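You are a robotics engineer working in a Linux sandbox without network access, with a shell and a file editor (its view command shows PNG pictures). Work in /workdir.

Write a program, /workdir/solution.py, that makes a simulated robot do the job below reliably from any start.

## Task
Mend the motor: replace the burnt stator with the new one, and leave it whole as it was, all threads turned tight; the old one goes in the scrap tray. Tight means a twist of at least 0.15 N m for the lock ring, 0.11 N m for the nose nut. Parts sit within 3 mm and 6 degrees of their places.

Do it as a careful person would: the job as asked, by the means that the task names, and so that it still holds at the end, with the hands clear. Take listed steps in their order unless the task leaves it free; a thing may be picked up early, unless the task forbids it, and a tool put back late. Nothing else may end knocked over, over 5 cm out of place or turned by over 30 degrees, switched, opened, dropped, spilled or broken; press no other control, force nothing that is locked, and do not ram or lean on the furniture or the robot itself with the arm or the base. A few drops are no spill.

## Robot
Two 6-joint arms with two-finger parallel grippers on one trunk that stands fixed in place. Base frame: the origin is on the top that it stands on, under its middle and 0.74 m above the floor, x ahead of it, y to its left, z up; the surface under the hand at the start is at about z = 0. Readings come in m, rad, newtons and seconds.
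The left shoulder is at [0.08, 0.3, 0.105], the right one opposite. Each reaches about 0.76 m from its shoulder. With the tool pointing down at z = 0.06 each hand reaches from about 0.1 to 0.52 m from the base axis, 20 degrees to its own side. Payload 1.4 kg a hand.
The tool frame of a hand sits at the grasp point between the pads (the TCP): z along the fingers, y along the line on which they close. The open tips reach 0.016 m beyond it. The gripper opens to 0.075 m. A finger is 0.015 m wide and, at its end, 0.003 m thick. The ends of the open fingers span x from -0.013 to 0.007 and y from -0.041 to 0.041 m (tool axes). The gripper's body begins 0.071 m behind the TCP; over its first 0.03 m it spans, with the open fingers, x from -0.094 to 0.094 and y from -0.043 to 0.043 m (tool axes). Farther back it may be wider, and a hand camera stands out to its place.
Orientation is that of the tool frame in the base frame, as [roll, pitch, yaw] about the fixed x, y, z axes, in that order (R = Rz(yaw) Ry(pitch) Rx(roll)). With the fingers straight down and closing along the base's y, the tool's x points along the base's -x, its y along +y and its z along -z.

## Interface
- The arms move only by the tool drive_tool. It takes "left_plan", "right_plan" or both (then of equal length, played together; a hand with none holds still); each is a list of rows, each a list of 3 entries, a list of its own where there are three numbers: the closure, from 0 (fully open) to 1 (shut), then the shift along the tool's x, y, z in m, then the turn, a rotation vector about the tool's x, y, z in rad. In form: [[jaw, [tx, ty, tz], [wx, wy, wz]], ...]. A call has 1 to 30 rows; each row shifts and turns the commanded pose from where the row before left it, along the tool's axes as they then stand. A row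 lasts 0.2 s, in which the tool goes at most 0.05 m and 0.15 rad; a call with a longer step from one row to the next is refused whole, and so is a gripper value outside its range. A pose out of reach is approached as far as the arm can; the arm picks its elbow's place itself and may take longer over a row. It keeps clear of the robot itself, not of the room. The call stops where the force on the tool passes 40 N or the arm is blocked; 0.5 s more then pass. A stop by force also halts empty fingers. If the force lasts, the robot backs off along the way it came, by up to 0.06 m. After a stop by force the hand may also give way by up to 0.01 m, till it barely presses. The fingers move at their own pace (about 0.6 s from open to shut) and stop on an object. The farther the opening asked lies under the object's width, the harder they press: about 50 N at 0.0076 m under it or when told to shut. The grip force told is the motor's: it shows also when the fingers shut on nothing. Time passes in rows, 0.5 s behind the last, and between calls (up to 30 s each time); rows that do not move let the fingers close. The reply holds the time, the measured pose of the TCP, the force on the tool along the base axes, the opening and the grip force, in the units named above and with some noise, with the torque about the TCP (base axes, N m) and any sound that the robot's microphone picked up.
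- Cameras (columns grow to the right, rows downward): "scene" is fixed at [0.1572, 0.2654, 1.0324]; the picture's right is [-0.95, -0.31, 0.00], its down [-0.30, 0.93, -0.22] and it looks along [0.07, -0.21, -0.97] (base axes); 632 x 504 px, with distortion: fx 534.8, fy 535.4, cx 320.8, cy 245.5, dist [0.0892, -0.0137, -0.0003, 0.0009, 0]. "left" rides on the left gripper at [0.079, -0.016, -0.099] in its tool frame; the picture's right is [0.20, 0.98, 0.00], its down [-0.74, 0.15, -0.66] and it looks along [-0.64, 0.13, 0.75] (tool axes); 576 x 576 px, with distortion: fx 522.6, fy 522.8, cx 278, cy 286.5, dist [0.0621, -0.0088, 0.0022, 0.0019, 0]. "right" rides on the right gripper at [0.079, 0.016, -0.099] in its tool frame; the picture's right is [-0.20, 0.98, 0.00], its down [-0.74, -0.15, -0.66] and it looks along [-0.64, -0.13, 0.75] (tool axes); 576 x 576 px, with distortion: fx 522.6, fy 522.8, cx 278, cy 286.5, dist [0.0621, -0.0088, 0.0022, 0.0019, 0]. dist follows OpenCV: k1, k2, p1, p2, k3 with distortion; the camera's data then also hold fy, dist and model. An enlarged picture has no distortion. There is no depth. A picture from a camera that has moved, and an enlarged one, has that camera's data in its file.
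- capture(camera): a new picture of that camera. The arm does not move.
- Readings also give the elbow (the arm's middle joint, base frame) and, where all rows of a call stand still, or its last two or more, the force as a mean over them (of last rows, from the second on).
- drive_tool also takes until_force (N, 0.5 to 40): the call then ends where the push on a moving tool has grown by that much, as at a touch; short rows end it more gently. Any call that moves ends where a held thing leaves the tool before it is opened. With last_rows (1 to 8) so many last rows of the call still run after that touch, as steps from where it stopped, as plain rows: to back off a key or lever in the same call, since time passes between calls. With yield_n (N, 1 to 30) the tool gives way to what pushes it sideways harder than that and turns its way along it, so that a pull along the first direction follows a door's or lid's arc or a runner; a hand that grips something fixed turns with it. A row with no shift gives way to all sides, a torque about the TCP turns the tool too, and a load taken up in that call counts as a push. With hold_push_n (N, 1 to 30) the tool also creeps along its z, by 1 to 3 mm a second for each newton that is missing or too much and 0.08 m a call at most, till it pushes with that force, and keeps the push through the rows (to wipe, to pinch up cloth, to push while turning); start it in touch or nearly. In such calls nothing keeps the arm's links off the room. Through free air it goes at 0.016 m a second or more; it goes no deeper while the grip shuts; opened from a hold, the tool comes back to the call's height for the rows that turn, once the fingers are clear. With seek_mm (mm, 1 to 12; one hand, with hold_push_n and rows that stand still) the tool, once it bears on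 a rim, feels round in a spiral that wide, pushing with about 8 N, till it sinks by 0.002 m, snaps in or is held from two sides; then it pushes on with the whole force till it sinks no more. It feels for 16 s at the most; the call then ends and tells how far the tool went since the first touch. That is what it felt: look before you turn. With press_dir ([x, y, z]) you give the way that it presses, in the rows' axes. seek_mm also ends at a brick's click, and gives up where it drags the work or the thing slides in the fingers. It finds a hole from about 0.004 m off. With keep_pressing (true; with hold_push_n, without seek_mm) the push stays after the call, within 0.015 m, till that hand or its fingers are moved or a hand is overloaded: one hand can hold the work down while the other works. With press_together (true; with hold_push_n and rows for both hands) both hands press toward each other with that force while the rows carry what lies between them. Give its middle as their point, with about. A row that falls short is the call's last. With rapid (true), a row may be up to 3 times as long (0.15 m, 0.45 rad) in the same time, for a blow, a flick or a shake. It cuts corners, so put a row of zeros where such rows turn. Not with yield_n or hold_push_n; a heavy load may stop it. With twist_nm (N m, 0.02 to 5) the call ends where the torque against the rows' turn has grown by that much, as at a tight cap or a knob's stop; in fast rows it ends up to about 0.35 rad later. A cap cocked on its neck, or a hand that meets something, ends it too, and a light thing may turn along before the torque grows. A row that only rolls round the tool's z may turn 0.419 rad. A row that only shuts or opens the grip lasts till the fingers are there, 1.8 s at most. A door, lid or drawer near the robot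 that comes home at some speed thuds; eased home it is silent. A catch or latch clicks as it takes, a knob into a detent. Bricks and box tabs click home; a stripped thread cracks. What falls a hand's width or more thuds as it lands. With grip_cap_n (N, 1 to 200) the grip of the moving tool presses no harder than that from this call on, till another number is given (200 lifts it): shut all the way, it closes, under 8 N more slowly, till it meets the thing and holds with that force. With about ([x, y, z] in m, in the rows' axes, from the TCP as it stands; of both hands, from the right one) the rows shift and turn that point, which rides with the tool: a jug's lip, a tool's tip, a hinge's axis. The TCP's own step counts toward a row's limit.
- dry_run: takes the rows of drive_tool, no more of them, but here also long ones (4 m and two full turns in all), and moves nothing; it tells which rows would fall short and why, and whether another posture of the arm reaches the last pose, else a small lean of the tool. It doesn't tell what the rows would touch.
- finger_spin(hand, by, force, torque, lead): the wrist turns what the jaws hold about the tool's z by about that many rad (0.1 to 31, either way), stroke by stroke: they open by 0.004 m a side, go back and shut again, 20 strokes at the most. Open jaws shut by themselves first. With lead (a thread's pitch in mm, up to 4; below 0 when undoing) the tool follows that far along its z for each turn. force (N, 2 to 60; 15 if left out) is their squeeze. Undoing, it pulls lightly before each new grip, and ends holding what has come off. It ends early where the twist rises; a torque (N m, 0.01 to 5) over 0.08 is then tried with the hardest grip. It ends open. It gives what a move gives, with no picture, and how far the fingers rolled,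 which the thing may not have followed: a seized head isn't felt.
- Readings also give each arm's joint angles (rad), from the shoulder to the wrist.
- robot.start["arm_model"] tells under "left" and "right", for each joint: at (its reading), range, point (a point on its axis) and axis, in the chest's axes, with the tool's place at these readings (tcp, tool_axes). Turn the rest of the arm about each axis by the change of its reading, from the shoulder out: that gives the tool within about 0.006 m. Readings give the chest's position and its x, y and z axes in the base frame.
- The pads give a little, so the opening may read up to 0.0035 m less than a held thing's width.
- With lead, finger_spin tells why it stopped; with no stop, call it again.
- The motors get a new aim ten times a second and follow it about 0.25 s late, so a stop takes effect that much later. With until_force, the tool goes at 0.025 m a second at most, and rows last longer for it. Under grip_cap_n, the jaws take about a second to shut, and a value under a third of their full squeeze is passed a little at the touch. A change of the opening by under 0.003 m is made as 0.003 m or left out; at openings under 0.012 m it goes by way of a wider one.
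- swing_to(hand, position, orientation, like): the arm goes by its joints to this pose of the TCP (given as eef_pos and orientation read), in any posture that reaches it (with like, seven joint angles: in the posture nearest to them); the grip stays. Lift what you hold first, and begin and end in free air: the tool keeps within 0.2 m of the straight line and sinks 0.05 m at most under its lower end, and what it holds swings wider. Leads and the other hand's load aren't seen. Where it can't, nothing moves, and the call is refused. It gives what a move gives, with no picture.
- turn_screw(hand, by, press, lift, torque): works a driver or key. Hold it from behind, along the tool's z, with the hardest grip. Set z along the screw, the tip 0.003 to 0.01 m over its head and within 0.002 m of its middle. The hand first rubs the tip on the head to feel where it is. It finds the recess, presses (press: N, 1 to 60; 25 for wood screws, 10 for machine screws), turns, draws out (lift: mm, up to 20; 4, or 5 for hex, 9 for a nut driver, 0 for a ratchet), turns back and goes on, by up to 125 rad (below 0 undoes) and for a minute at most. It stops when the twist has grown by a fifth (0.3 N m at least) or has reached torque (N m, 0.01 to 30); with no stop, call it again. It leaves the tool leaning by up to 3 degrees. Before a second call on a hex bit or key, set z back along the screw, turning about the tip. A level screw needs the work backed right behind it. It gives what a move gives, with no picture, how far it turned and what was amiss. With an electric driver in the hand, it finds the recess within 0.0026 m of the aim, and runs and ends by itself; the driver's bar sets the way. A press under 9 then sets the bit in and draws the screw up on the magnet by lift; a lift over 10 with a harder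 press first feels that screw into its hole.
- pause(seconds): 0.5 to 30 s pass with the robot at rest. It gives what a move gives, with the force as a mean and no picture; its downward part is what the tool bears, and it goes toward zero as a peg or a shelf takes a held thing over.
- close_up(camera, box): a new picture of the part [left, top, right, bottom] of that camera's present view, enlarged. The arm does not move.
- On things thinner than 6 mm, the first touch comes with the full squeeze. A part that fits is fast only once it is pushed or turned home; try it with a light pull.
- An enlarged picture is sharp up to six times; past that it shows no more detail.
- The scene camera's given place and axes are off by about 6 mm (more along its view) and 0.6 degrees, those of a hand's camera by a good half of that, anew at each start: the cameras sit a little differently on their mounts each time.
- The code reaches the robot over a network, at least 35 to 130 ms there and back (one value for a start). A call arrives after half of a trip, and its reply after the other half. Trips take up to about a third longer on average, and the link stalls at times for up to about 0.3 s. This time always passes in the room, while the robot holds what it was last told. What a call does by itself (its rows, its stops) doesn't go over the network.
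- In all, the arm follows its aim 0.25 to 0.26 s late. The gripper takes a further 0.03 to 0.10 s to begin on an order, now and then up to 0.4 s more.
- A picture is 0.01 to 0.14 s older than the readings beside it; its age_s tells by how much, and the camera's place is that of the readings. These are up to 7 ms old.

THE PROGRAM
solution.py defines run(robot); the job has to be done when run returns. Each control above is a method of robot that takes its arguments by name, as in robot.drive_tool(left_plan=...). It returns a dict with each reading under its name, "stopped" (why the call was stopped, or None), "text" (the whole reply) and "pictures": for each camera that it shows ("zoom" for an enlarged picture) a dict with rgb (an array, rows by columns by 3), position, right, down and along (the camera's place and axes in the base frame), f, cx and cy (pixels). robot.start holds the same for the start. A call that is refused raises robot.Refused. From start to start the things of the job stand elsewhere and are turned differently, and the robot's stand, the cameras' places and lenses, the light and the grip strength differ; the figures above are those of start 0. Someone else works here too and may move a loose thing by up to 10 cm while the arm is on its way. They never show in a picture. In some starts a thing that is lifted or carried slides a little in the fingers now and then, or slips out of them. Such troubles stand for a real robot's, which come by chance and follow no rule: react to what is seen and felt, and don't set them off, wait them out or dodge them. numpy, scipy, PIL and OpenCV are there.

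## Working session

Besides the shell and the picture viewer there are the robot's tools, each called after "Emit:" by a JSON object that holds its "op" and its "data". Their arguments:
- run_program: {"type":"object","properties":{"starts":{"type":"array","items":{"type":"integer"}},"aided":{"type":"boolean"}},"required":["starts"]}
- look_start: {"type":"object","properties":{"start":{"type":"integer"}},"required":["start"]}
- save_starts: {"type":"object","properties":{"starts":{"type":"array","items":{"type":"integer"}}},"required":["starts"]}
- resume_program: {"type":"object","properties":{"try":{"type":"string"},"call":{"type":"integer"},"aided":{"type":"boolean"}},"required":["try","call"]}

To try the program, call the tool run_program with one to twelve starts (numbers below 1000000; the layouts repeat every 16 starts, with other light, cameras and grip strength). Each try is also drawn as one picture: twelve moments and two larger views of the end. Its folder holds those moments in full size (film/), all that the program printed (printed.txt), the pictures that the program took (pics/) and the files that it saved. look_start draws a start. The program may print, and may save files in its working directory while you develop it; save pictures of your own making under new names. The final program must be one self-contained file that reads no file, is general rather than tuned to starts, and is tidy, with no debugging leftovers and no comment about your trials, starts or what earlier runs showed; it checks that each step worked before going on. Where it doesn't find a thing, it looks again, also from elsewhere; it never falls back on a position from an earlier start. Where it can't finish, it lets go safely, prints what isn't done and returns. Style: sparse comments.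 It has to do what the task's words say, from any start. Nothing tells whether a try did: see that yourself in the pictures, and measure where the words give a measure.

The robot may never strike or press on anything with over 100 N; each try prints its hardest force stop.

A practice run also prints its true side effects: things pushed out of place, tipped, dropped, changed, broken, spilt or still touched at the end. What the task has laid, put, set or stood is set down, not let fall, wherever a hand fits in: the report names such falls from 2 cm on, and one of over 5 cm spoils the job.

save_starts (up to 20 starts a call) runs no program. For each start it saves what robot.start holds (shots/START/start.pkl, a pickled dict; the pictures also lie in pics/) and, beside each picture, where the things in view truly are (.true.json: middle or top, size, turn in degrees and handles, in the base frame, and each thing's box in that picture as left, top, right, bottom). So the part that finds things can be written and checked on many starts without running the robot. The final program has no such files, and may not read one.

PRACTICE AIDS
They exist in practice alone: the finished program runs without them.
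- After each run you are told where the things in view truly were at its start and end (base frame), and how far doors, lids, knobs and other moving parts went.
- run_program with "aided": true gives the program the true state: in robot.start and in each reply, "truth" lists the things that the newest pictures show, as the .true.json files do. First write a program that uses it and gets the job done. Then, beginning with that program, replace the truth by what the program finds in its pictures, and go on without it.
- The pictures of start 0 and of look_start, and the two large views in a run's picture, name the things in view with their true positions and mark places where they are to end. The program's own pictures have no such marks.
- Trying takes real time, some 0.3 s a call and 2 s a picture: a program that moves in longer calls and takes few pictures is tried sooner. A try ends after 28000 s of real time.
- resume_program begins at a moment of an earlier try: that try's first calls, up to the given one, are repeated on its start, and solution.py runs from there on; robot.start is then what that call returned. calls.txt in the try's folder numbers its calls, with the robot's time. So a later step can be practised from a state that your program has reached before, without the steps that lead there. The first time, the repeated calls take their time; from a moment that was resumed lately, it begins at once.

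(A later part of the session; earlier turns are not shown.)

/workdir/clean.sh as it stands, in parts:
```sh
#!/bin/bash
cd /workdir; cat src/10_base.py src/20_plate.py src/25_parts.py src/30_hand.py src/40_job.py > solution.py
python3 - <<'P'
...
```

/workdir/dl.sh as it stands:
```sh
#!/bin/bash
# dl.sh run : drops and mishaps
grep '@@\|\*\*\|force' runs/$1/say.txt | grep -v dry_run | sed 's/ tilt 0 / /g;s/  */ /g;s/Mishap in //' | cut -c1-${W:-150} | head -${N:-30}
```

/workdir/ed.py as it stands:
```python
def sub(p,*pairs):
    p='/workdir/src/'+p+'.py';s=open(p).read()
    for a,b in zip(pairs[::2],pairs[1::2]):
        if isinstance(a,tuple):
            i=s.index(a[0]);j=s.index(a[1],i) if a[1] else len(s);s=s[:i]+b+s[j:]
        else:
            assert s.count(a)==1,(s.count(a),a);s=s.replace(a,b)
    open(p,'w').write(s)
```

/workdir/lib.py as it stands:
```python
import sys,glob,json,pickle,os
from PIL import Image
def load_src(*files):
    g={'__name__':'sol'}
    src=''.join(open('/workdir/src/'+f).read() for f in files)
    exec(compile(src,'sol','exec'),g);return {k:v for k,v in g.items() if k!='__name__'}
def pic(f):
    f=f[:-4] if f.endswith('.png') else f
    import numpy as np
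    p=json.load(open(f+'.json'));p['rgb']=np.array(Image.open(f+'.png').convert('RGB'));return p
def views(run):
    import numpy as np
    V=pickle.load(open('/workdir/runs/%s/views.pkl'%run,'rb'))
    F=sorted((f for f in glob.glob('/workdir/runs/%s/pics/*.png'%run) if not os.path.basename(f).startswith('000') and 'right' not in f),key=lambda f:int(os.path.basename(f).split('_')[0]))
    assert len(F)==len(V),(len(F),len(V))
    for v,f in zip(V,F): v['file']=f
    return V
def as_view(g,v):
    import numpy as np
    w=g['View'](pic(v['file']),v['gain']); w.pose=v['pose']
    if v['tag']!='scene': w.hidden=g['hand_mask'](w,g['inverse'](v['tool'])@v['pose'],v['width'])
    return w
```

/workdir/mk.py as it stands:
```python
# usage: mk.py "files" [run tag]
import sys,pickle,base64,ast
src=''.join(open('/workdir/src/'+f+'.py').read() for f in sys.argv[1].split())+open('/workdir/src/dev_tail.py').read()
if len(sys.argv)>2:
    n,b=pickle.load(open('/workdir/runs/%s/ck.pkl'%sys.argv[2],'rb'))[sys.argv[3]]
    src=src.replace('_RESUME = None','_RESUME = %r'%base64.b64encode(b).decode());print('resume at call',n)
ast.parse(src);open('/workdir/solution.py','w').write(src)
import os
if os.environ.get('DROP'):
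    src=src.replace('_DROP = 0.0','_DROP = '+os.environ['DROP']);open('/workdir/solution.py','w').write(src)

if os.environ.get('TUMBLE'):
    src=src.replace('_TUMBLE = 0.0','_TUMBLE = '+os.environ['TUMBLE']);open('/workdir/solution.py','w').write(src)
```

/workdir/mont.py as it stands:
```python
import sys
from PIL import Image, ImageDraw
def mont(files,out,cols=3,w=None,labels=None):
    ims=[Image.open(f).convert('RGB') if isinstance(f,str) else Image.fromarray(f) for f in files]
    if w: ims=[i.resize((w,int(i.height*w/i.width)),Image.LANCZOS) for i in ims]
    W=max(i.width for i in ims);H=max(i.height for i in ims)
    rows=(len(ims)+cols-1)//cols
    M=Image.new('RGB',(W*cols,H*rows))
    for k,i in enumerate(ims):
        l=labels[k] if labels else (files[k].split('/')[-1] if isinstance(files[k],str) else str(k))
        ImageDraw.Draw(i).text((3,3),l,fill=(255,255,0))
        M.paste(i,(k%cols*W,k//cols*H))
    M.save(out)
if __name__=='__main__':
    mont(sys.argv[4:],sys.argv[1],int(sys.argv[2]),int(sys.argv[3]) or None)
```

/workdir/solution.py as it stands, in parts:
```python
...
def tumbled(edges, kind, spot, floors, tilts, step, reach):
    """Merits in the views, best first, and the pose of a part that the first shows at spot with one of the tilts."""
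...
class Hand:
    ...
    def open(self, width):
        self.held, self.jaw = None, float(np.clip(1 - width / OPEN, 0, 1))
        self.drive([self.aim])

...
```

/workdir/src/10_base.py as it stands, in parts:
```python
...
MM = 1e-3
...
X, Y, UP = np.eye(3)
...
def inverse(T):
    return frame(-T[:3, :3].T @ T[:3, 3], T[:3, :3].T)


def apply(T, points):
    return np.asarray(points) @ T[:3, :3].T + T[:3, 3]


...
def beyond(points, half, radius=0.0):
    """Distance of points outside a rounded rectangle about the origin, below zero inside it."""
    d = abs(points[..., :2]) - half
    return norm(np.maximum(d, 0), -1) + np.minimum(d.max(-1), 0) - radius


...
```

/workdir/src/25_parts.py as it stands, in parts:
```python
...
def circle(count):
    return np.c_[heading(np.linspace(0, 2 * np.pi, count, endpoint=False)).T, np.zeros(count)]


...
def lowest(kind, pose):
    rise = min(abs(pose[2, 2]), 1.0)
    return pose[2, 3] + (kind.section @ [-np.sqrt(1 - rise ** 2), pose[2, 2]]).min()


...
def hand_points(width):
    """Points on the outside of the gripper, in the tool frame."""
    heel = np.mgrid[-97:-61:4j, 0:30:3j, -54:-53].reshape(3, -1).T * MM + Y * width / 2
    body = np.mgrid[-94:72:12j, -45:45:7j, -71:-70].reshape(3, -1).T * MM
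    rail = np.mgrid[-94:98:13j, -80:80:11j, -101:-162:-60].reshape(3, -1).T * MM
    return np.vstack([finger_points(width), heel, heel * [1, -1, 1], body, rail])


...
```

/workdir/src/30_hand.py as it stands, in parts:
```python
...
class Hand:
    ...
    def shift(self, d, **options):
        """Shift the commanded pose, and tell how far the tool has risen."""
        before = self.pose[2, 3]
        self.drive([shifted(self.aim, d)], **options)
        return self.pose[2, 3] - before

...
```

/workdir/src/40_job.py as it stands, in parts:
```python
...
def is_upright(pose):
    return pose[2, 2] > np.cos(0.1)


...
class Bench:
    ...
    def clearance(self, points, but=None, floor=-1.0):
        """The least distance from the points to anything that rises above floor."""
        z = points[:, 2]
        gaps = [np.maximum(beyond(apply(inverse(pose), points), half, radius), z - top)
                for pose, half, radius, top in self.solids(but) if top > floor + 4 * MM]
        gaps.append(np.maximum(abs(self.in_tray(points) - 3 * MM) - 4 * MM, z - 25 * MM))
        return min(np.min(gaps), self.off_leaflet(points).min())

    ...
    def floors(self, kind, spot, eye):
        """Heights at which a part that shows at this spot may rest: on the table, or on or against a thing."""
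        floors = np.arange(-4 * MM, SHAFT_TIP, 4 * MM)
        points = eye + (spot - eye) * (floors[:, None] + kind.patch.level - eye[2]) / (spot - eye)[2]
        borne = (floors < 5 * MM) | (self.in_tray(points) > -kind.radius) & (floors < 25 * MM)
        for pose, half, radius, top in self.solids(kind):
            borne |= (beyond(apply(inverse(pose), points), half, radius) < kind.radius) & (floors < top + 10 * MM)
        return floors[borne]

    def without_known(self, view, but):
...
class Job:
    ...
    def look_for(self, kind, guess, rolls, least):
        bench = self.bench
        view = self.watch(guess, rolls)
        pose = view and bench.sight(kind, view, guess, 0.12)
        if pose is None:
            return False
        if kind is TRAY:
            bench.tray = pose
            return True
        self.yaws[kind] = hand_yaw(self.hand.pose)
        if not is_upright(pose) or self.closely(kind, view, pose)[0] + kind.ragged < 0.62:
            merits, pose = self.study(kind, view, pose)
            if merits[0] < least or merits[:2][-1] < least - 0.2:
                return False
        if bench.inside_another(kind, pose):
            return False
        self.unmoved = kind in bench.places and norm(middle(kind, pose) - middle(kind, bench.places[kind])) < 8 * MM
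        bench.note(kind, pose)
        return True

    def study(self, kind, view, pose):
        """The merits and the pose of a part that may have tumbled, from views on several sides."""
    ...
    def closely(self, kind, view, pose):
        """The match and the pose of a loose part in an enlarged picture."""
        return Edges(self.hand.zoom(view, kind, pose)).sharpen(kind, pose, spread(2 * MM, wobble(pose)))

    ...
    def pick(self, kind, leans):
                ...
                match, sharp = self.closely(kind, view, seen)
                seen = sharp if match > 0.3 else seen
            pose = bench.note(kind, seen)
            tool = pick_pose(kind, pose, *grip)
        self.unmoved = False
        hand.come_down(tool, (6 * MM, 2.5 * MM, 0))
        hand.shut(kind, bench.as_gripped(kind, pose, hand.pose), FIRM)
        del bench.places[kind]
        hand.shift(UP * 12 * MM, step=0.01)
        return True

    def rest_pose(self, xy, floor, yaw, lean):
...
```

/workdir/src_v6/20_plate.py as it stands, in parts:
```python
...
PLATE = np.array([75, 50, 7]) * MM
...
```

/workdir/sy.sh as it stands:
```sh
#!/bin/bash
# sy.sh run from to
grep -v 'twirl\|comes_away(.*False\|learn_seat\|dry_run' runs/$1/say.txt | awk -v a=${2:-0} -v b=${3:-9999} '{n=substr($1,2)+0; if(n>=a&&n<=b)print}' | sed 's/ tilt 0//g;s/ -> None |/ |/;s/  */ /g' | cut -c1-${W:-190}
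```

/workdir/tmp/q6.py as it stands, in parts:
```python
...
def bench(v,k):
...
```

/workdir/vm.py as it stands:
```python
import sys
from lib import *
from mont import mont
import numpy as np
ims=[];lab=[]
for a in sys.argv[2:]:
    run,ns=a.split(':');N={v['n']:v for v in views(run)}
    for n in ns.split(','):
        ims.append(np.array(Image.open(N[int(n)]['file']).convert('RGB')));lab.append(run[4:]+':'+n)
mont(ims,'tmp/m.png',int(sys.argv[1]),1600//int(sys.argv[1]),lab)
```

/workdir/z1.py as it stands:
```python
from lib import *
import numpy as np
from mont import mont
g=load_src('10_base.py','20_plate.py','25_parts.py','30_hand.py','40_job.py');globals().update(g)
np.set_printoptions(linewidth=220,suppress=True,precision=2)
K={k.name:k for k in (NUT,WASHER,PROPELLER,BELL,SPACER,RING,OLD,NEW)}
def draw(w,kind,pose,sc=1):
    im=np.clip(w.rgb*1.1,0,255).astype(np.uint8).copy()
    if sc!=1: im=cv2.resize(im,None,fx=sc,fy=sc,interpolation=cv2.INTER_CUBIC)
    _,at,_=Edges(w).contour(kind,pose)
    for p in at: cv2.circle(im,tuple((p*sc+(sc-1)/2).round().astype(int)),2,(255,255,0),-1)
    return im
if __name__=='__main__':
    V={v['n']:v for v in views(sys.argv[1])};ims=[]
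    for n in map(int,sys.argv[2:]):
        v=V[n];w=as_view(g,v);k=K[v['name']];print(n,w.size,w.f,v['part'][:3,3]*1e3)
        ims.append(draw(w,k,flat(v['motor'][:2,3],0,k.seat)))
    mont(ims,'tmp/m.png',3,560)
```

```bash
cd /workdir; cp -r src src_v7; grep -n "^PLATE\b\|^PLATE =" src/*.py; grep -n "def beyond" -A6 src/10_base.py
cat > tmp/e_119.py <<'E'
import sys; sys.path.insert(0,'/workdir')
from ed import sub
sub('40_job',
"""        return floors[borne]
""",
"""        in_plate = (beyond(apply(inverse(self.hand.motor), points), PLATE[:2], 0) < 0) & (floors < PLATE[2] - 3 * MM)
        return floors[borne & ~in_plate]
""",
"""        if not is_upright(pose) or self.closely(kind, view, pose)[0] + kind.ragged < 0.62:
            merits, pose = self.study(kind, view, pose)
            if merits[0] < least or merits[:2][-1] < least - 0.2:
                return False
""",
"""        match, sharp = self.closely(kind, view, pose) if is_upright(pose) else (0, pose)
        if match + kind.ragged < 0.62:
            merits, sharp = self.study(kind, view, pose)
            if merits[0] < least or merits[:2][-1] < least - 0.2:
                return False
        pose = sharp
""",
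"""        hand.shift(UP * 12 * MM, step=0.01)
        return True
""",
"""        self.lift_clear(kind, pose)
        return True

    def lift_clear(self, kind, pose):
        \"\"\"Raise the part just gripped, and draw it away from anything that stands close by.\"\"\"
        hand, floor = self.hand, lowest(kind, pose)
        points = np.vstack([apply(hand.pose, hand_points(hand.width)), apply(pose, kind.hull)])
        steps = (UP + np.vstack([0 * X, circle(8)])) * 12 * MM
        hand.shift(max(steps, key=lambda d: min(self.bench.clearance(points + d, floor=floor), 12 * MM)), step=0.01)
""")
E
python3 tmp/e_119.py; ./clean.sh; grep -n "def lying" -A22 src/25_parts.py; grep -n "def sharpen" -A18 src/25_parts.py;  grep -n "^def tumbled" -A32 src/25_parts.py
```

```text
src/20_plate.py:4:PLATE = np.array([75, 50, 7]) * MM
105:def beyond(points, half, radius=0.0):
106-    """Distance of points outside a rounded rectangle about the origin, below zero inside it."""
107-    d = abs(points[..., :2]) - half
108-    return norm(np.maximum(d, 0), -1) + np.minimum(d.max(-1), 0) - radius
109-
110-
111-def jacobian(f, x, step=1e-5):
1957 lines; over 120: 0 over 130: 0 max 120
262:    def lying(self, kind, spot, floors):
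263-        """The merit and the pose of a part that shows at spot and rests, any way up, at one of these heights."""
264-        def poses(R):
265-            return [resting(kind, spot[:3, :3] @ R, self.view.pose[:3, 3], spot[:3, 3], floor) for floor in floors]
266-
267-        shifts = lattice(X, Y, max(10 * MM, 0.7 * kind.height))
268-        if kind is PROPELLER:
269-            shifts = (shifts + spot[:3, 0] * np.arange(-45, 46, 15)[:, None, None] * MM).reshape(-1, 3)
270-        match, pose = self.fit(kind, poses(np.eye(3)), shifts, spread(3 * MM, 0.01))
271-        if not kind.two_way:
272-            # The outline is much the same either way up, but only the open end fits the edges of an open end.
273-            cup = self.fit(kind, poses(DOWN) + [upside_down(kind, pose)], shifts, spread(3 * MM, 0.01))
274-            match, pose = cup if cup[0] + 0.2 > match else (match, pose)
275-        worth, propped = merit(self.view, kind, match, pose), floors[-1] > 5 * MM
276-        if worth > 0.75 or kind is PROPELLER and not propped:
277-            return worth, pose
278-        if kind is PROPELLER:
279-            rolled = [pose for roll in (-0.5, -0.25, 0.25, 0.5) for pose in poses(turn(X * roll))]
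280-            match, fallen = self.fit(kind, rolled, shifts, spread(3 * MM, 0.07))
281-            tilted = merit(self.view, kind, match, fallen)
282-        else:
283-            tilts = (0.3, 0.6, 1.0) * int(propped) + (np.pi / 2,)
284-            (tilted,), fallen = tumbled([self], kind, spot, floors[1:], tilts, 0.2, 6 * MM + kind.height / 5)
254:    def sharpen(self, kind, pose, freedom, axes=np.eye(3), depth=4, tilts=(0,)):
255-        """The match and the pose of a part whose place in this enlarged picture is nearly known."""
256-        ray = middle(kind, pose) - self.view.pose[:3, 3]
257-        shifts = lattice(*self.view.pose[:3, :2].T, 1.2 * MM, 0.15 * MM)
258-        steps = np.arange(-depth, depth + 1)[:, None] * ray / norm(ray) * 1.5 * MM
259-        groups = ([nudged(pose, np.r_[step, axes[:, 1] * tilt]) for tilt in tilts] for step in steps)
260-        return max((self.fit(kind, poses, shifts, freedom, axes) for poses in groups), key=first)
261-
262-    def lying(self, kind, spot, floors):
263-        """The merit and the pose of a part that shows at spot and rests, any way up, at one of these heights."""
264-        def poses(R):
265-            return [resting(kind, spot[:3, :3] @ R, self.view.pose[:3, 3], spot[:3, 3], floor) for floor in floors]
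266-
267-        shifts = lattice(X, Y, max(10 * MM, 0.7 * kind.height))
268-        if kind is PROPELLER:
269-            shifts = (shifts + spot[:3, 0] * np.arange(-45, 46, 15)[:, None, None] * MM).reshape(-1, 3)
270-        match, pose = self.fit(kind, poses(np.eye(3)), shifts, spread(3 * MM, 0.01))
271-        if not kind.two_way:
272-            # The outline is much the same either way up, but only the open end fits the edges of an open end.
288:def tumbled(edges, kind, spot, floors, tilts, step, reach):
289-    """Merits in the views, best first, and the pose of a part that the first shows at spot with one of the tilts."""
290-    eye, near = edges[0].view.pose[:3, 3], lattice(X, Y, reach)
291-    rises = (spot[:3, 3] - eye) / (spot[2, 3] - eye[2]) * floors[:, None]
292-    shifts, found = (near + rises[:, None]).reshape(-1, 3), []
293-
294-    def scores(pose):
295-        return sum(e.scores(kind, pose, shifts).reshape(len(floors), -1).max(1) for e in edges)
296-
297-    for tilt in tilts:
298-        yaws = np.linspace(0, 2 * np.pi, int(2 * np.pi * np.sin(tilt) / step) + 1, endpoint=False)
299-        poses = (resting(kind, turn(np.r_[heading(yaw), 0] * tilt) @ spot[:3, :3], eye, spot[:3, 3], 0) for yaw in yaws)
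300-        for rough in best_shifts(((pose, scores(pose)) for pose in poses), rises, 4 if tilt == np.pi / 2 else 2):
301-            fits = [e.fit(kind, [rough], near, spread(3 * MM, 0.07 if 0 < tilt < np.pi else 0.01)) for e in edges]
302-            merits = [merit(e.view, kind, *fit) for e, fit in zip(edges, fits)]
303-            # A part rests on an end or on its side more often than askew.
304-            worth = np.mean(merits) - 0.1 * min(abs(np.sin(2 * tilt)), 0.5)
305-            found.append((worth, sorted(merits)[::-1], fits[np.argmax(merits)][1]))
306-    return max(found, key=first)[1:]
```

```bash
cd /workdir; cat > tmp/e_119b.py <<'E'
import sys; sys.path.insert(0,'/workdir')
from ed import sub
sub('40_job',"(floors < PLATE[2] - 3 * MM)","(floors < PLATE[2] / 2)")
sub('25_parts',"""            tilts = (0.3, 0.6, 1.0) * int(propped) + (np.pi / 2,)
            (tilted,), fallen = tumbled([self], kind, spot, floors[1:], tilts, 0.2, 6 * MM + kind.height / 5)
""","""            tilts, reach = (0.3, 0.6, 1.0) * int(propped) + (np.pi / 2,), 6 * MM + kind.height / 5
            (tilted,), fallen = tumbled([self], kind, spot, floors[floors > -MM], tilts, 0.2, reach)
""")
E
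python3 tmp/e_119b.py; ./clean.sh; TUMBLE=0.35 python3 mk.py "10_base 20_plate 25_parts 30_hand 40_job"; python3 -c "import ast;ast.parse(open('solution.py').read())"
```

```text
1957 lines; over 120: 0 over 130: 0 max 120
```

Emit:
{"op": "run_program", "data": {"starts": [119,135,151,167,143,159,129,130,131,132,133,134], "aided": true}}

```text
start 119: the program ran to its end; ended at 301 s after 232 calls; force stops 0; side effects: none; picture: runs/039_start119/film.png
truly, at the start (base frame, m): new stator middle [0.433, -0.046, 0.007], turned 9.0 degrees; rotor bell middle [0.45, 0.09, 0.041], turned 180.0 degrees; long propeller middle [0.45, 0.09, 0.065], turned -180.0 degrees; propeller washer middle [0.45, 0.09, 0.074], turned -180.0 degrees; nose nut middle [0.45, 0.09, 0.091], turned 180.0 degrees; burnt stator middle [0.45, 0.09, 0.029], turned -180.0 degrees; scrap tray top [0.22, 0.01, 0.004], turned -180.0 degrees; leaflet middle [0.557, -0.281, 0.133], turned -175.0 degrees; scrap tray middle [0.22, 0.01, 0.013], turned -180.0 degrees
truly, at the end (base frame, m): new stator middle [0.433, -0.046, 0.007], turned 9.0 degrees; rotor bell middle [0.45, 0.09, 0.041], turned 180.0 degrees; long propeller middle [0.259, 0.425, 0.005], turned -98.0 degrees; propeller washer middle [0.259, 0.424, 0.014], turned -104.0 degrees; lock ring middle [0.45, 0.09, 0.04], turned -180.0 degrees; nose nut middle [0.444, 0.304, 0.013], turned 155.0 degrees; burnt stator middle [0.45, 0.09, 0.029], turned -180.0 degrees; scrap tray top [0.22, 0.01, 0.004], turned -180.0 degrees; leaflet middle [0.557, -0.281, 0.133], turned -175.0 degrees; scrap tray middle [0.22, 0.01, 0.013], turned -180.0 degrees
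Stopped: something lies in the way. Not done: take off the propeller washer, take off the propeller, take off the rotor bell, take off the brass spacer, take off the lock ring, take off the burnt stator, lay out the nose nut, lay out the propeller washer, lay out the propeller, lay out the rotor bell, lay out the brass spacer, lay out the lock ring, put on the new stator, put on the lock ring, put on the brass spacer, put on the rotor bell, put on the propeller, put on the propeller washer, put on the nose nut.

start 135: the program ran to its end; ended at 972 s after 731 calls; force stops 0; side effects: none; picture: runs/039_start135/film.png
truly, at the start (base frame, m): new stator middle [0.433, -0.046, 0.007], turned 9.0 degrees; rotor bell middle [0.45, 0.09, 0.041], turned 180.0 degrees; long propeller middle [0.45, 0.09, 0.065], turned -180.0 degrees; propeller washer middle [0.45, 0.09, 0.074], turned -180.0 degrees; lock ring middle [0.45, 0.09, 0.04], turned -180.0 degrees; nose nut middle [0.45, 0.09, 0.091], turned 180.0 degrees; burnt stator middle [0.45, 0.09, 0.029], turned -180.0 degrees; scrap tray top [0.22, 0.01, 0.004], turned -180.0 degrees; leaflet middle [0.557, -0.281, 0.133], turned -175.0 degrees; scrap tray middle [0.22, 0.01, 0.013], turned -180.0 degrees
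truly, at the end (base frame, m): new stator middle [0.45, 0.09, 0.029], turned 24.0 degrees; rotor bell middle [0.45, 0.09, 0.041], turned 178.0 degrees; long propeller middle [0.45, 0.09, 0.065], turned 180.0 degrees; propeller washer middle [0.45, 0.09, 0.074], turned 62.0 degrees; lock ring middle [0.45, 0.09, 0.04], turned 38.0 degrees; nose nut middle [0.45, 0.09, 0.091], turned -22.0 degrees; burnt stator middle [0.222, 0.016, 0.011], turned 137.0 degrees; scrap tray top [0.22, 0.01, 0.004], turned 180.0 degrees; leaflet middle [0.557, -0.281, 0.133], turned -175.0 degrees; scrap tray middle [0.22, 0.01, 0.013], turned 180.0 degrees

start 151: the program ran to its end; ended at 1037 s after 805 calls; force stops 0; side effects: none; picture: runs/039_start151/film.png
truly, at the start (base frame, m): new stator middle [0.433, -0.046, 0.007], turned 9.0 degrees; rotor bell middle [0.45, 0.09, 0.041], turned 180.0 degrees; long propeller middle [0.45, 0.09, 0.065], turned -180.0 degrees; propeller washer middle [0.45, 0.09, 0.074], turned -180.0 degrees; nose nut middle [0.45, 0.09, 0.091], turned 180.0 degrees; scrap tray top [0.22, 0.01, 0.004], turned -180.0 degrees; leaflet middle [0.557, -0.281, 0.133], turned -175.0 degrees; scrap tray middle [0.22, 0.01, 0.013], turned -180.0 degrees
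truly, at the end (base frame, m): new stator middle [0.45, 0.09, 0.029], turned 24.0 degrees; rotor bell middle [0.45, 0.09, 0.041], turned -174.0 degrees; long propeller middle [0.45, 0.09, 0.065], turned 179.0 degrees; propeller washer middle [0.45, 0.09, 0.074], turned 139.0 degrees; lock ring middle [0.45, 0.09, 0.04], turned 112.0 degrees; nose nut middle [0.45, 0.09, 0.091], turned -36.0 degrees; burnt stator middle [0.224, 0.009, 0.011], turned 114.0 degrees; scrap tray top [0.218, 0.01, 0.004], turned -180.0 degrees; leaflet middle [0.557, -0.281, 0.133], turned -175.0 degrees; scrap tray middle [0.218, 0.01, 0.013], turned -180.0 degrees

start 167: the program ran to its end; ended at 991 s after 710 calls; force stops 0; side effects: none; picture: runs/039_start167/film.png
truly, at the start (base frame, m): new stator middle [0.433, -0.046, 0.007], turned 9.0 degrees; rotor bell middle [0.45, 0.09, 0.041], turned 180.0 degrees; long propeller middle [0.45, 0.09, 0.065], turned -180.0 degrees; propeller washer middle [0.45, 0.09, 0.074], turned -180.0 degrees; nose nut middle [0.45, 0.09, 0.091], turned 180.0 degrees; burnt stator middle [0.45, 0.09, 0.029], turned -180.0 degrees; scrap tray top [0.22, 0.01, 0.004], turned -180.0 degrees; leaflet middle [0.557, -0.281, 0.133], turned -175.0 degrees; scrap tray middle [0.22, 0.01, 0.013], turned -180.0 degrees
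truly, at the end (base frame, m): new stator middle [0.45, 0.09, 0.029], turned 23.0 degrees; rotor bell middle [0.45, 0.09, 0.041], turned 179.0 degrees; long propeller middle [0.45, 0.09, 0.065], turned -180.0 degrees; propeller washer middle [0.45, 0.089, 0.074], turned 176.0 degrees; lock ring middle [0.45, 0.09, 0.04], turned 100.0 degrees; nose nut middle [0.45, 0.09, 0.091], turned 173.0 degrees; burnt stator middle [0.229, 0.008, 0.011], turned 126.0 degrees; scrap tray top [0.22, 0.01, 0.004], turned -180.0 degrees; leaflet middle [0.557, -0.281, 0.133], turned -175.0 degrees; scrap tray middle [0.22, 0.01, 0.013], turned -180.0 degrees

start 143: the program ran to its end; ended at 1223 s after 964 calls; force stops 0; side effects: none; picture: runs/039_start143/film.png
truly, at the start (base frame, m): new stator middle [0.312, 0.191, 0.007], turned 166.0 degrees; rotor bell middle [0.325, 0.099, 0.041], turned -135.0 degrees; long propeller middle [0.325, 0.099, 0.065], turned -135.0 degrees; nose nut middle [0.325, 0.099, 0.091], turned -135.0 degrees; burnt stator middle [0.325, 0.099, 0.029], turned -135.0 degrees; scrap tray top [0.243, -0.078, 0.004], turned -147.0 degrees; scrap tray middle [0.243, -0.078, 0.013], turned -147.0 degrees; leaflet middle [0.678, -0.096, 0.133], turned -130.0 degrees
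truly, at the end (base frame, m): new stator middle [0.325, 0.099, 0.029], turned 25.0 degrees; rotor bell middle [0.325, 0.099, 0.041], turned -138.0 degrees; long propeller middle [0.325, 0.099, 0.065], turned -134.0 degrees; propeller washer middle [0.325, 0.099, 0.074], turned 167.0 degrees; lock ring middle [0.325, 0.099, 0.04], turned -59.0 degrees; nose nut middle [0.325, 0.099, 0.091], turned -45.0 degrees; burnt stator middle [0.247, -0.079, 0.011], turned -155.0 degrees; scrap tray top [0.242, -0.079, 0.004], turned -147.0 degrees; scrap tray middle [0.242, -0.079, 0.013], turned -147.0 degrees; leaflet middle [0.678, -0.096, 0.133], turned -130.0 degrees

start 159: the program ran to its end; ended at 1091 s after 732 calls; force stops 0; side effects: none; picture: runs/039_start159/film.png
truly, at the start (base frame, m): new stator middle [0.312, 0.191, 0.007], turned 166.0 degrees; rotor bell middle [0.325, 0.099, 0.041], turned -135.0 degrees; long propeller middle [0.325, 0.099, 0.065], turned -135.0 degrees; propeller washer middle [0.325, 0.099, 0.074], turned -135.0 degrees; lock ring middle [0.325, 0.099, 0.04], turned -135.0 degrees; nose nut middle [0.325, 0.099, 0.091], turned -135.0 degrees; burnt stator middle [0.325, 0.099, 0.029], turned -135.0 degrees; scrap tray top [0.243, -0.078, 0.004], turned -147.0 degrees; scrap tray middle [0.243, -0.078, 0.013], turned -147.0 degrees; leaflet middle [0.678, -0.096, 0.133], turned -130.0 degrees
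truly, at the end (base frame, m): new stator middle [0.325, 0.099, 0.029], turned 175.0 degrees; rotor bell middle [0.325, 0.099, 0.041], turned -42.0 degrees; long propeller middle [0.325, 0.099, 0.065], turned -135.0 degrees; propeller washer middle [0.325, 0.099, 0.074], turned 120.0 degrees; lock ring middle [0.325, 0.099, 0.04], turned -125.0 degrees; nose nut middle [0.325, 0.099, 0.091], turned -167.0 degrees; burnt stator middle [0.243, -0.079, 0.011], turned -164.0 degrees; scrap tray top [0.243, -0.078, 0.004], turned -147.0 degrees; scrap tray middle [0.243, -0.078, 0.013], turned -147.0 degrees; leaflet middle [0.678, -0.096, 0.133], turned -130.0 degrees

start 129: the program ran to its end; ended at 1057 s after 779 calls; force stops 0; side effects: none; picture: runs/039_start129/film.png
truly, at the start (base frame, m): new stator middle [0.186, 0.123, 0.007], turned 135.0 degrees; rotor bell middle [0.396, 0.17, 0.041], turned -135.0 degrees; long propeller middle [0.396, 0.17, 0.065], turned -135.0 degrees; propeller washer middle [0.396, 0.17, 0.074], turned -135.0 degrees; nose nut middle [0.396, 0.17, 0.091], turned -135.0 degrees; scrap tray top [0.326, -0.001, 0.004], turned -147.0 degrees; scrap tray middle [0.326, -0.001, 0.013], turned -147.0 degrees; leaflet middle [0.638, -0.055, 0.133], turned -121.0 degrees
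truly, at the end (base frame, m): new stator middle [0.396, 0.17, 0.029], turned 40.0 degrees; rotor bell middle [0.396, 0.17, 0.041], turned -50.0 degrees; long propeller middle [0.396, 0.17, 0.065], turned -135.0 degrees; propeller washer middle [0.396, 0.17, 0.074], turned -135.0 degrees; lock ring middle [0.396, 0.17, 0.04], turned 12.0 degrees; nose nut middle [0.396, 0.17, 0.091], turned -73.0 degrees; burnt stator middle [0.325, 0.002, 0.011], turned -162.0 degrees; scrap tray top [0.326, -0.001, 0.004], turned -147.0 degrees; scrap tray middle [0.326, -0.001, 0.013], turned -147.0 degrees; leaflet middle [0.638, -0.055, 0.133], turned -121.0 degrees

start 130: the program ran to its end; ended at 1581 s after 1166 calls; force stops 0; side effects: none; picture: runs/039_start130/film.png
truly, at the start (base frame, m): new stator middle [0.197, 0.255, 0.007], turned 24.0 degrees; rotor bell middle [0.361, 0.205, 0.041], turned -135.0 degrees; long propeller middle [0.361, 0.205, 0.065], turned -135.0 degrees; propeller washer middle [0.361, 0.205, 0.074], turned -135.0 degrees; nose nut middle [0.361, 0.205, 0.091], turned -135.0 degrees; burnt stator middle [0.361, 0.205, 0.029], turned -135.0 degrees; scrap tray top [0.291, 0.025, 0.004], turned 115.0 degrees; scrap tray middle [0.291, 0.025, 0.013], turned 115.0 degrees; leaflet middle [0.608, -0.011, 0.133], turned -128.0 degrees
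truly, at the end (base frame, m): new stator middle [0.361, 0.205, 0.029], turned -38.0 degrees; rotor bell middle [0.361, 0.205, 0.041], turned 28.0 degrees; long propeller middle [0.361, 0.206, 0.065], turned 44.0 degrees; propeller washer middle [0.36, 0.205, 0.074], turned -131.0 degrees; lock ring middle [0.361, 0.205, 0.04], turned 52.0 degrees; nose nut middle [0.361, 0.205, 0.091], turned 137.0 degrees; burnt stator middle [0.293, 0.021, 0.011], turned -113.0 degrees; scrap tray top [0.291, 0.025, 0.004], turned 115.0 degrees; scrap tray middle [0.291, 0.025, 0.013], turned 115.0 degrees; leaflet middle [0.608, -0.011, 0.133], turned -128.0 degrees

start 131: the program ran to its end; ended at 1052 s after 768 calls; force stops 0; side effects: none; picture: runs/039_start131/film.png
truly, at the start (base frame, m): new stator middle [0.136, 0.209, 0.007], turned -159.0 degrees; rotor bell middle [0.29, 0.134, 0.041], turned -135.0 degrees; long propeller middle [0.29, 0.134, 0.065], turned -135.0 degrees; propeller washer middle [0.29, 0.134, 0.074], turned -135.0 degrees; nose nut middle [0.29, 0.134, 0.091], turned -135.0 degrees; scrap tray top [0.244, -0.026, 0.004], turned -126.0 degrees; scrap tray middle [0.244, -0.026, 0.013], turned -126.0 degrees; leaflet middle [0.579, -0.016, 0.133], turned -139.0 degrees
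truly, at the end (base frame, m): new stator middle [0.29, 0.134, 0.029], turned 177.0 degrees; rotor bell middle [0.29, 0.134, 0.041], turned -136.0 degrees; long propeller middle [0.29, 0.135, 0.065], turned -135.0 degrees; propeller washer middle [0.29, 0.134, 0.074], turned -138.0 degrees; lock ring middle [0.29, 0.134, 0.04], turned 35.0 degrees; nose nut middle [0.29, 0.134, 0.091], turned -59.0 degrees; burnt stator middle [0.243, -0.025, 0.011], turned -162.0 degrees; scrap tray top [0.244, -0.026, 0.004], turned -126.0 degrees; scrap tray middle [0.244, -0.026, 0.013], turned -126.0 degrees; leaflet middle [0.579, -0.016, 0.133], turned -139.0 degrees

start 132: the program ran to its end; ended at 1200 s after 826 calls; force stops 0; side effects: none; picture: runs/039_start132/film.png
truly, at the start (base frame, m): new stator middle [0.454, 0.113, 0.007], turned -35.0 degrees; rotor bell middle [0.325, 0.17, 0.041], turned -135.0 degrees; long propeller middle [0.325, 0.17, 0.065], turned -135.0 degrees; propeller washer middle [0.325, 0.17, 0.074], turned -135.0 degrees; nose nut middle [0.325, 0.17, 0.091], turned -135.0 degrees; burnt stator middle [0.325, 0.17, 0.029], turned -135.0 degrees; scrap tray top [0.226, 0.024, 0.004], turned -69.0 degrees; scrap tray middle [0.226, 0.024, 0.013], turned -69.0 degrees; leaflet middle [0.602, -0.117, 0.133], turned -135.0 degrees
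truly, at the end (base frame, m): new stator middle [0.326, 0.169, 0.029], turned -36.0 degrees; rotor bell middle [0.326, 0.17, 0.041], turned -130.0 degrees; long propeller middle [0.326, 0.17, 0.065], turned -134.0 degrees; propeller washer middle [0.325, 0.17, 0.074], turned -141.0 degrees; lock ring middle [0.325, 0.17, 0.04], turned -129.0 degrees; nose nut middle [0.325, 0.17, 0.091], turned 157.0 degrees; burnt stator middle [0.221, 0.026, 0.011], turned -89.0 degrees; scrap tray top [0.226, 0.024, 0.004], turned -69.0 degrees; scrap tray middle [0.226, 0.024, 0.013], turned -69.0 degrees; leaflet middle [0.602, -0.117, 0.133], turned -135.0 degrees

start 133: the program ran to its end; ended at 1151 s after 843 calls; force stops 0; side effects: none; picture: runs/039_start133/film.png
truly, at the start (base frame, m): new stator middle [0.122, 0.021, 0.007], turned 151.0 degrees; rotor bell middle [0.361, 0.205, 0.041], turned -135.0 degrees; long propeller middle [0.361, 0.205, 0.065], turned -135.0 degrees; propeller washer middle [0.361, 0.205, 0.074], turned -135.0 degrees; lock ring middle [0.361, 0.205, 0.04], turned -135.0 degrees; nose nut middle [0.361, 0.205, 0.091], turned -135.0 degrees; burnt stator middle [0.361, 0.205, 0.029], turned -135.0 degrees; scrap tray top [0.255, -0.014, 0.004], turned -135.0 degrees; leaflet middle [0.611, 0.046, 0.133], turned -148.0 degrees; scrap tray middle [0.255, -0.014, 0.013], turned -135.0 degrees
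truly, at the end (base frame, m): new stator middle [0.361, 0.205, 0.029], turned 131.0 degrees; rotor bell middle [0.36, 0.205, 0.041], turned -135.0 degrees; long propeller middle [0.361, 0.205, 0.065], turned -135.0 degrees; propeller washer middle [0.361, 0.205, 0.074], turned -178.0 degrees; lock ring middle [0.361, 0.205, 0.04], turned -63.0 degrees; nose nut middle [0.361, 0.205, 0.091], turned -35.0 degrees; burnt stator middle [0.254, -0.017, 0.011], turned -165.0 degrees; scrap tray top [0.255, -0.014, 0.004], turned -135.0 degrees; scrap tray middle [0.255, -0.014, 0.013], turned -135.0 degrees; leaflet middle [0.611, 0.046, 0.133], turned -148.0 degrees

start 134: the program ran to its end; ended at 1001 s after 720 calls; force stops 0; side effects: none; picture: runs/039_start134/film.png
truly, at the start (base frame, m): new stator middle [0.269, 0.049, 0.007], turned 134.0 degrees; rotor bell middle [0.255, 0.17, 0.041], turned -135.0 degrees; long propeller middle [0.255, 0.17, 0.065], turned -135.0 degrees; propeller washer middle [0.255, 0.17, 0.074], turned -135.0 degrees; nose nut middle [0.255, 0.17, 0.091], turned -135.0 degrees; burnt stator middle [0.255, 0.17, 0.029], turned -135.0 degrees; scrap tray top [0.13, 0.092, 0.004], turned 126.0 degrees; leaflet middle [0.568, 0.04, 0.133], turned -120.0 degrees; scrap tray middle [0.13, 0.092, 0.013], turned 126.0 degrees
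truly, at the end (base frame, m): new stator middle [0.255, 0.17, 0.029], turned 150.0 degrees; rotor bell middle [0.255, 0.169, 0.041], turned -137.0 degrees; long propeller middle [0.255, 0.17, 0.065], turned -135.0 degrees; propeller washer middle [0.255, 0.169, 0.074], turned -138.0 degrees; lock ring middle [0.255, 0.17, 0.04], turned 124.0 degrees; nose nut middle [0.255, 0.17, 0.091], turned -46.0 degrees; burnt stator middle [0.132, 0.093, 0.011], turned 121.0 degrees; scrap tray top [0.13, 0.092, 0.004], turned 126.0 degrees; scrap tray middle [0.13, 0.092, 0.013], turned 126.0 degrees; leaflet middle [0.568, 0.04, 0.133], turned -120.0 degrees
```

```bash
cd /workdir; W=200 ./sy.sh 039_start119 150 240 | cut -c1-200 | head -70
```

```text
#151 t203 shut(nut T[451.4 86.2 84.4] yaw -106 200) | tcp[ -0.5 1.4 107.1] r-1.35 l0.22 w21.3 foot[-1. 0.3 84.4] hold[ 3.9 0. 22.4] 12.8 tw-0.01 
#160 t217 shut(nut T[451.5 86.2 85. ] yaw -106 200) | tcp[ -0.6 -0.2 107.6] r-1.35 l0.22 w21.6 foot[-0.5 0.1 85. ] hold[ 5.4 0. 22. ] 12.8 tw0.02 
#169 t231 shut(nut T[451.5 86.2 85.5] yaw -106 200) | tcp[ -0.8 0.1 108.3] r-1.35 l0.23 w21.6 foot[-0.8 0.2 85.5] hold[ 5.3 0. 22.2] 13.0 tw-0.01 
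#171 t236 comes_away(0.08603) -> True | tcp[ -1. -1.8 121.9] r1.34 l0.22 w21.6 foot[-1.1 -2.2 99.1] hold[ 5.3 0. 22.2] 13.0 tw-0.04 
#172 t237 park(nut)
#175 t240 still_bare(. nut T[380.4 186.6 0. ] yaw 25) -> True 
#177 t244 @@ DROP nose nut lean 0.99 | tcp[-71.7 101.2 74.7] r1.47 l-0.99 w21.4 foot[-80. 81.4 67.1] hold[ 5.3 0. 22.2] 13.0 tw0.00
#178 t245 ** Mishap in park(nut): the part slipped out of the fingers | tcp[-71.5 101.6 74.7] r1.46 l-0.99 w75.0 tw0.01
#178 t245 recover(nut)
#179 t246 search(nut [380. 187.8])
#182 t251 sight(nut . [380. 187.8] 0.12) -> T[449.2 303.3 -5.9] yaw 0 {[0.444, 0.304] z0.0 yaw 155.0 n182}
#183 t251 sharpen(nut T[449.2 303.3 -5.9] yaw 0 .) -> (0.8601 T[446.6 302.2 -1.9] tilt 1 yaw 0) 
#183 t251 take_off(nut)
#183 t251 take_off(washer)
#185 t255 level_on_shaft(washer .) -> 0.06877 {[0.45, 0.09] z0.07 yaw -180.0 n185}
#190 t259 shut(washer T[451.5 86. 70. ] yaw -28 35) | tcp[-0.6 0.2 86.5] r0.00 l0.14 w22.5 foot[-0. -0.1 70. ] hold[ 1.7 0. 16.4] 8.2 tw-0.04 
#191 t261 park(washer)
#194 t263 still_bare(. washer T[380.4 186.6 0.3] yaw -19) -> False 
#194 t263 ** Mishap in park(washer): something lies in the way | tcp[-77.3 100.9 61.9] r-0.00 l0.15 w22.5 foot[-76.6 100.6 45.4] hold[ 1.7 0. 16.4] 8.2 tw0.03
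#194 t263 take_off(washer)
#194 t263 park(washer)
#197 t265 still_bare(. washer T[373.5 236.4 0.3] yaw -11) -> False 
#197 t265 ** Mishap in park(washer): something lies in the way | tcp[-83.9 149.9 60.8] r-0.00 l0.15 w22.5 foot[-83.2 149.6 44.3] hold[ 1.7 0. 16.4] 8.2 tw-0.02
#197 t265 take_off(washer)
#197 t265 park(washer)
#200 t268 still_bare(. washer T[308.3 170.7 0.3] yaw -5) -> False 
#200 t268 ** Mishap in park(washer): something lies in the way | tcp[-147.5 83.9 61.7] r0.40 l0.15 w22.5 foot[-146.8 83.6 45.2] hold[ 1.7 0. 16.4] 8.2 tw-0.02
#200 t268 take_off(washer)
#200 t268 park(washer)
#203 t271 still_bare(. washer T[248.4 120.9 0.3] yaw -21) -> False 
#203 t271 ** Mishap in park(washer): something lies in the way | tcp[-207.7 36.8 60.5] r0.40 l0.15 w22.5 foot[-207. 36.4 44. ] hold[ 1.7 0. 16.4] 8.2 tw0.05
#203 t271 take_off(washer)
#203 t271 park(washer)
#206 t274 still_bare(. washer T[286.2 220. 0.3] yaw 3) -> False 
#206 t274 ** Mishap in park(washer): something lies in the way | tcp[-171.7 131.2 63.4] r0.40 l0.15 w22.5 foot[-170.8 131.2 46.9] hold[ 1.7 0. 16.4] 8.2 tw0.01
#206 t274 take_off(washer)
#206 t274 park(washer)
#209 t276 still_bare(. washer T[359.4 282. 0.3] yaw 19) -> False 
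#209 t276 ** Mishap in park(washer): something lies in the way | tcp[-99.6 192. 63.7] r0.40 l0.15 w22.4 foot[-98.8 192.3 47.2] hold[ 1.7 0. 16.4] 8.2 tw-0.04
#209 t276 take_off(washer)
#209 t276 park(washer)
#212 t280 still_bare(. washer T[222.7 183.8 0.3] yaw -13) -> False 
#212 t280 ** Mishap in park(washer): something lies in the way | tcp[-235.6 99.4 60.9] r0.41 l0.15 w22.4 foot[-234.8 99.2 44.4] hold[ 1.7 0. 16.4] 8.2 tw0.00
#212 t280 take_off(washer)
#212 t280 park(washer)
#215 t283 still_bare(. washer T[278. 271.5 0.3] yaw 15) -> False 
#215 t283 ** Mishap in park(washer): something lies in the way | tcp[-180.8 183.7 59.2] r0.40 l0.15 w22.4 foot[-180. 183.9 42.7] hold[ 1.7 0. 16.4] 8.2 tw0.04
#215 t283 take_off(washer)
#215 t283 park(washer)
#218 t285 still_bare(. washer T[319.1 320.8 0.3] yaw 27) -> False 
#218 t285 ** Mishap in park(washer): something lies in the way | tcp[-138.6 229.4 61.8] r0.40 l0.15 w22.4 foot[-137.9 229.7 45.3] hold[ 1.7 0. 16.4] 8.2 tw-0.02
#218 t285 take_off(washer)
#218 t285 park(washer)
#221 t288 still_bare(. washer T[415.9 353.8 0.3] yaw 31) -> False 
#221 t288 ** Mishap in park(washer): something lies in the way | tcp[-41.9 262.7 62.1] r0.39 l0.14 w22.4 foot[-41.3 263. 45.6] hold[ 1.7 0. 16.4] 8.2 tw0.02
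#221 t288 take_off(washer)
#221 t288 park(washer)
#224 t290 still_bare(. washer T[366.5 391.5 0.3] yaw 39) -> False 
#224 t290 ** Mishap in park(washer): something lies in the way | tcp[-90.5 300.4 61.6] r0.39 l0.14 w22.4 foot[-90. 300.8 45.1] hold[ 1.7 0. 16.4] 8.2 tw-0.04
#224 t290 take_off(washer)
#224 t290 park(washer)
#227 t293 still_bare(. washer T[289.9 368.6 0.3] yaw 39) -> False 
#227 t293 ** Mishap in park(washer): something lies in the way | tcp[-167.5 278.2 61.6] r0.39 l0.15 w22.4 foot[-166.8 278.6 45.1] hold[ 1.7 0. 16.4] 8.2 tw-0.02
#227 t293 retire()
#227 t293 park(washer)
#230 t296 still_bare(. washer T[262. 429.5 0.3] yaw 55) -> False 
#230 t296 ** Mishap in park(washer): something lies in the way | tcp[-189.9 336.5 62.4] r0.41 l0.14 w22.4 foot[-189.5 337.1 45.9] hold[ 1.7 0. 16.4] 8.2 tw-0.03
#232 t300 real 358 cpu 19 calls 232
```

```bash
cd /workdir; for s in 135 151 167 143 159 129 130 131 132 133 134; do echo == $s; W=120 N=14 ./dl.sh 039_start$s | grep -v 'slipped out' | cut -d'|' -f1; done
```

```text
== 135
#196 t261 @@ DROP propeller washer lean 1.04 
#333 t442 @@ DROP lock ring lean 1.02 
== 151
#195 t261 @@ DROP propeller washer lean 1.02 
#362 t470 ** pick(stator .): the new stator is not where it was 
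#530 t690 ** press(0.046): the brass spacer does not go down the shaft 
#541 t699 ** offer(spacer): the brass spacer needs another grip 
== 167
== 143
#151 t226 @@ DROP propeller washer lean 1.13 
#436 t482 @@ DROP lock ring lean 1.13 
#491 t546 ** press(0.022): the new stator does not go down the shaft 
#508 t560 @@ FLIP
#583 t669 ** screw_on(ring): the thread of the lock ring did not catch 
#597 t694 ** screw_on(ring): the thread of the lock ring did not catch 
== 159
#132 t205 @@ DROP nose nut lean 1.06 
#179 t290 @@ DROP propeller washer lean 0.96 
#219 t343 @@ DROP rotor bell lean 0.96 
== 129
#315 t427 @@ FLIP
#385 t513 ** screw_on(ring): the thread of the lock ring did not catch 
#404 t550 ** screw_on(ring): the thread of the lock ring did not catch 
== 130
#133 t206 @@ DROP nose nut lean 1.03 
#218 t319 @@ DROP rotor bell lean 0.98 
#385 t548 @@ FLIP
#455 t637 ** screw_on(ring): the thread of the lock ring did not catch 
#469 t662 ** screw_on(ring): the thread of the lock ring did not catch 
#495 t697 ** Short in park(ring): out of reach 
#508 t718 ** offer(ring): the lock ring needs another grip 
#690 t960 ** press(0.023): the rotor bell does not go down the shaft 
#708 t985 ** press(0.023): the rotor bell does not go down the shaft 
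#748 t1029 ** press(0.023): the rotor bell does not go down the shaft 
#766 t1053 ** press(0.023): the rotor bell does not go down the shaft 
#806 t1097 ** press(0.023): the rotor bell does not go down the shaft 
== 131
#326 t440 @@ FLIP
#395 t528 ** screw_on(ring): the thread of the lock ring did not catch 
#411 t555 ** screw_on(ring): the thread of the lock ring did not catch 
== 132
#134 t204 @@ DROP nose nut lean 1.15 
#375 t566 @@ DROP brass spacer lean 0.99 
#627 t914 ** pick(bell .): the rotor bell is not where it was 
== 133
#150 t219 @@ DROP propeller washer lean 0.91 
#161 t233 ** pick(washer .): the propeller washer is not where it was 
#350 t468 @@ FLIP
#421 t570 ** screw_on(ring): the thread of the lock ring did not catch 
#440 t607 ** screw_on(ring): the thread of the lock ring did not catch 
#714 t934 ** press(0.07): the propeller washer does not go down the shaft 
== 134
#206 t296 @@ DROP brass spacer lean 0.96 
#321 t458 @@ DROP lock ring lean 1.01 
```

```bash
cd /workdir; grep -v dry_run runs/039_start119/say.txt | awk '{n=substr($1,2)+0; if(n>=183&&n<=194)print}' | cut -c1-220; python3 vm.py 2 039_start119:185,194; cat td.py | head -50; grep -h "shut(washer T\[[0-9. ]* 70" runs/03[4-9]*/say.txt | sed 's/.*| //' | awk '{print}' | grep -o 'l-\?[0-9.]* w[0-9.]*' | sort | uniq -c | sort -k3 | head -40
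```

```text
#183 t251   sharpen(nut T[449.2 303.3  -5.9] tilt 0 yaw 0 .) -> (0.8601 T[446.6 302.2  -1.9] tilt 1 yaw 0)  
#183 t251 take_off(nut)
#183 t251 take_off(washer)
#185 t255  level_on_shaft(washer .) -> 0.06877  {[0.45, 0.09] z0.07 yaw -180.0 tilt 0 n185}
#190 t259  shut(washer T[451.5  86.   70. ] tilt 0 yaw -28 35) -> None | tcp[-0.6  0.2 86.5] r0.00 l0.14 w22.5 foot[-0.  -0.1 70. ] hold[ 1.7  0.  16.4] 8.2 tw-0.04 
#191 t261  park(washer)
#194 t263   still_bare(. washer T[380.4 186.6   0.3] tilt 0 yaw -19) -> False  
#194 t263   ** Mishap in park(washer): something lies in the way | tcp[-77.3 100.9  61.9] r-0.00 l0.15 w22.5 foot[-76.6 100.6  45.4] hold[ 1.7  0.  16.4] 8.2 tw0.03
#194 t263 take_off(washer)
#194 t263  park(washer)
# sight on given views, bench rebuilt from the truth: td.py run:n[:kind] ...
from z1 import *
import time
class H: pass
NAME=lambda k:'long propeller' if k is PROPELLER else k.name
ims=[]
for a in sys.argv[1:]:
    r,n=a.split(':')[:2];v={v['n']:v for v in views(r)}[int(n)]
    T=v['truth'];h=H();h.motor=v['motor'];h.held=None;b=Bench(h);b.stack={};k=K[v['name']]
    for o in K.values():
        t=T.get(NAME(o))
        if not t or o is k: continue
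        P=flat(t['centre'][:2],t['yaw']*DEG,t['foot_top_z'][0])
        if norm(P[:2,3]-b.axis)<0.015: b.stack[o]=o.seat; b.blades=t['yaw']*DEG if o is PROPELLER else b.blades
        elif P[2,3]<0.01: b.places[o]=P
    t=T['scrap tray'];b.tray=flat(t['centre'][:2],t['yaw']*DEG);t=T[NAME(k)]
    w=as_view(g,v);t0=time.time();p=b.sight(k,w,np.array(t['centre'][:2])+.03,0.12);t1=time.time()
    print(a,'truth',t['centre'],t['tilt'],'seen',None if p is None else (middle(k,p).round(3).tolist(),round(np.degrees(np.arccos(min(1,p[2,2]))))),'%.1fs'%(t1-t0),[[round(float(x[0]),2) for x in b.likenesses(k,u,np.array(t['centre'][:2])+.03,.12)] for u in (b.without_known(w,k),w)])
    ims.append(draw(w,k,p) if p is not None else np.clip(w.rgb,0,255).astype(np.uint8))
mont(ims,'tmp/m.png',4,400)
      1 l0.15 w22.0
      2 l-0.00 w22.0
      2 l-0.00 w22.1
      1 l-0.00 w22.2
      1 l0.00 w22.2
      1 l0.15 w22.2
      1 l0.00 w22.3
      2 l-0.01 w22.3
      3 l-0.00 w22.3
      1 l0.00 w22.4
      2 l-0.00 w22.4
      1 l-0.01 w22.5
      1 l0.14 w22.5
      1 l-0.00 w22.8
      1 l0.15 w23.4
      4 l-0.00 w23.4
      1 l-0.01 w23.5
      4 l-0.00 w23.5
      1 l-0.01 w23.6
      3 l-0.00 w23.6
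      1 l-0.00 w23.7
      3 l-0.00 w23.8
      1 l0.15 w24.0
```

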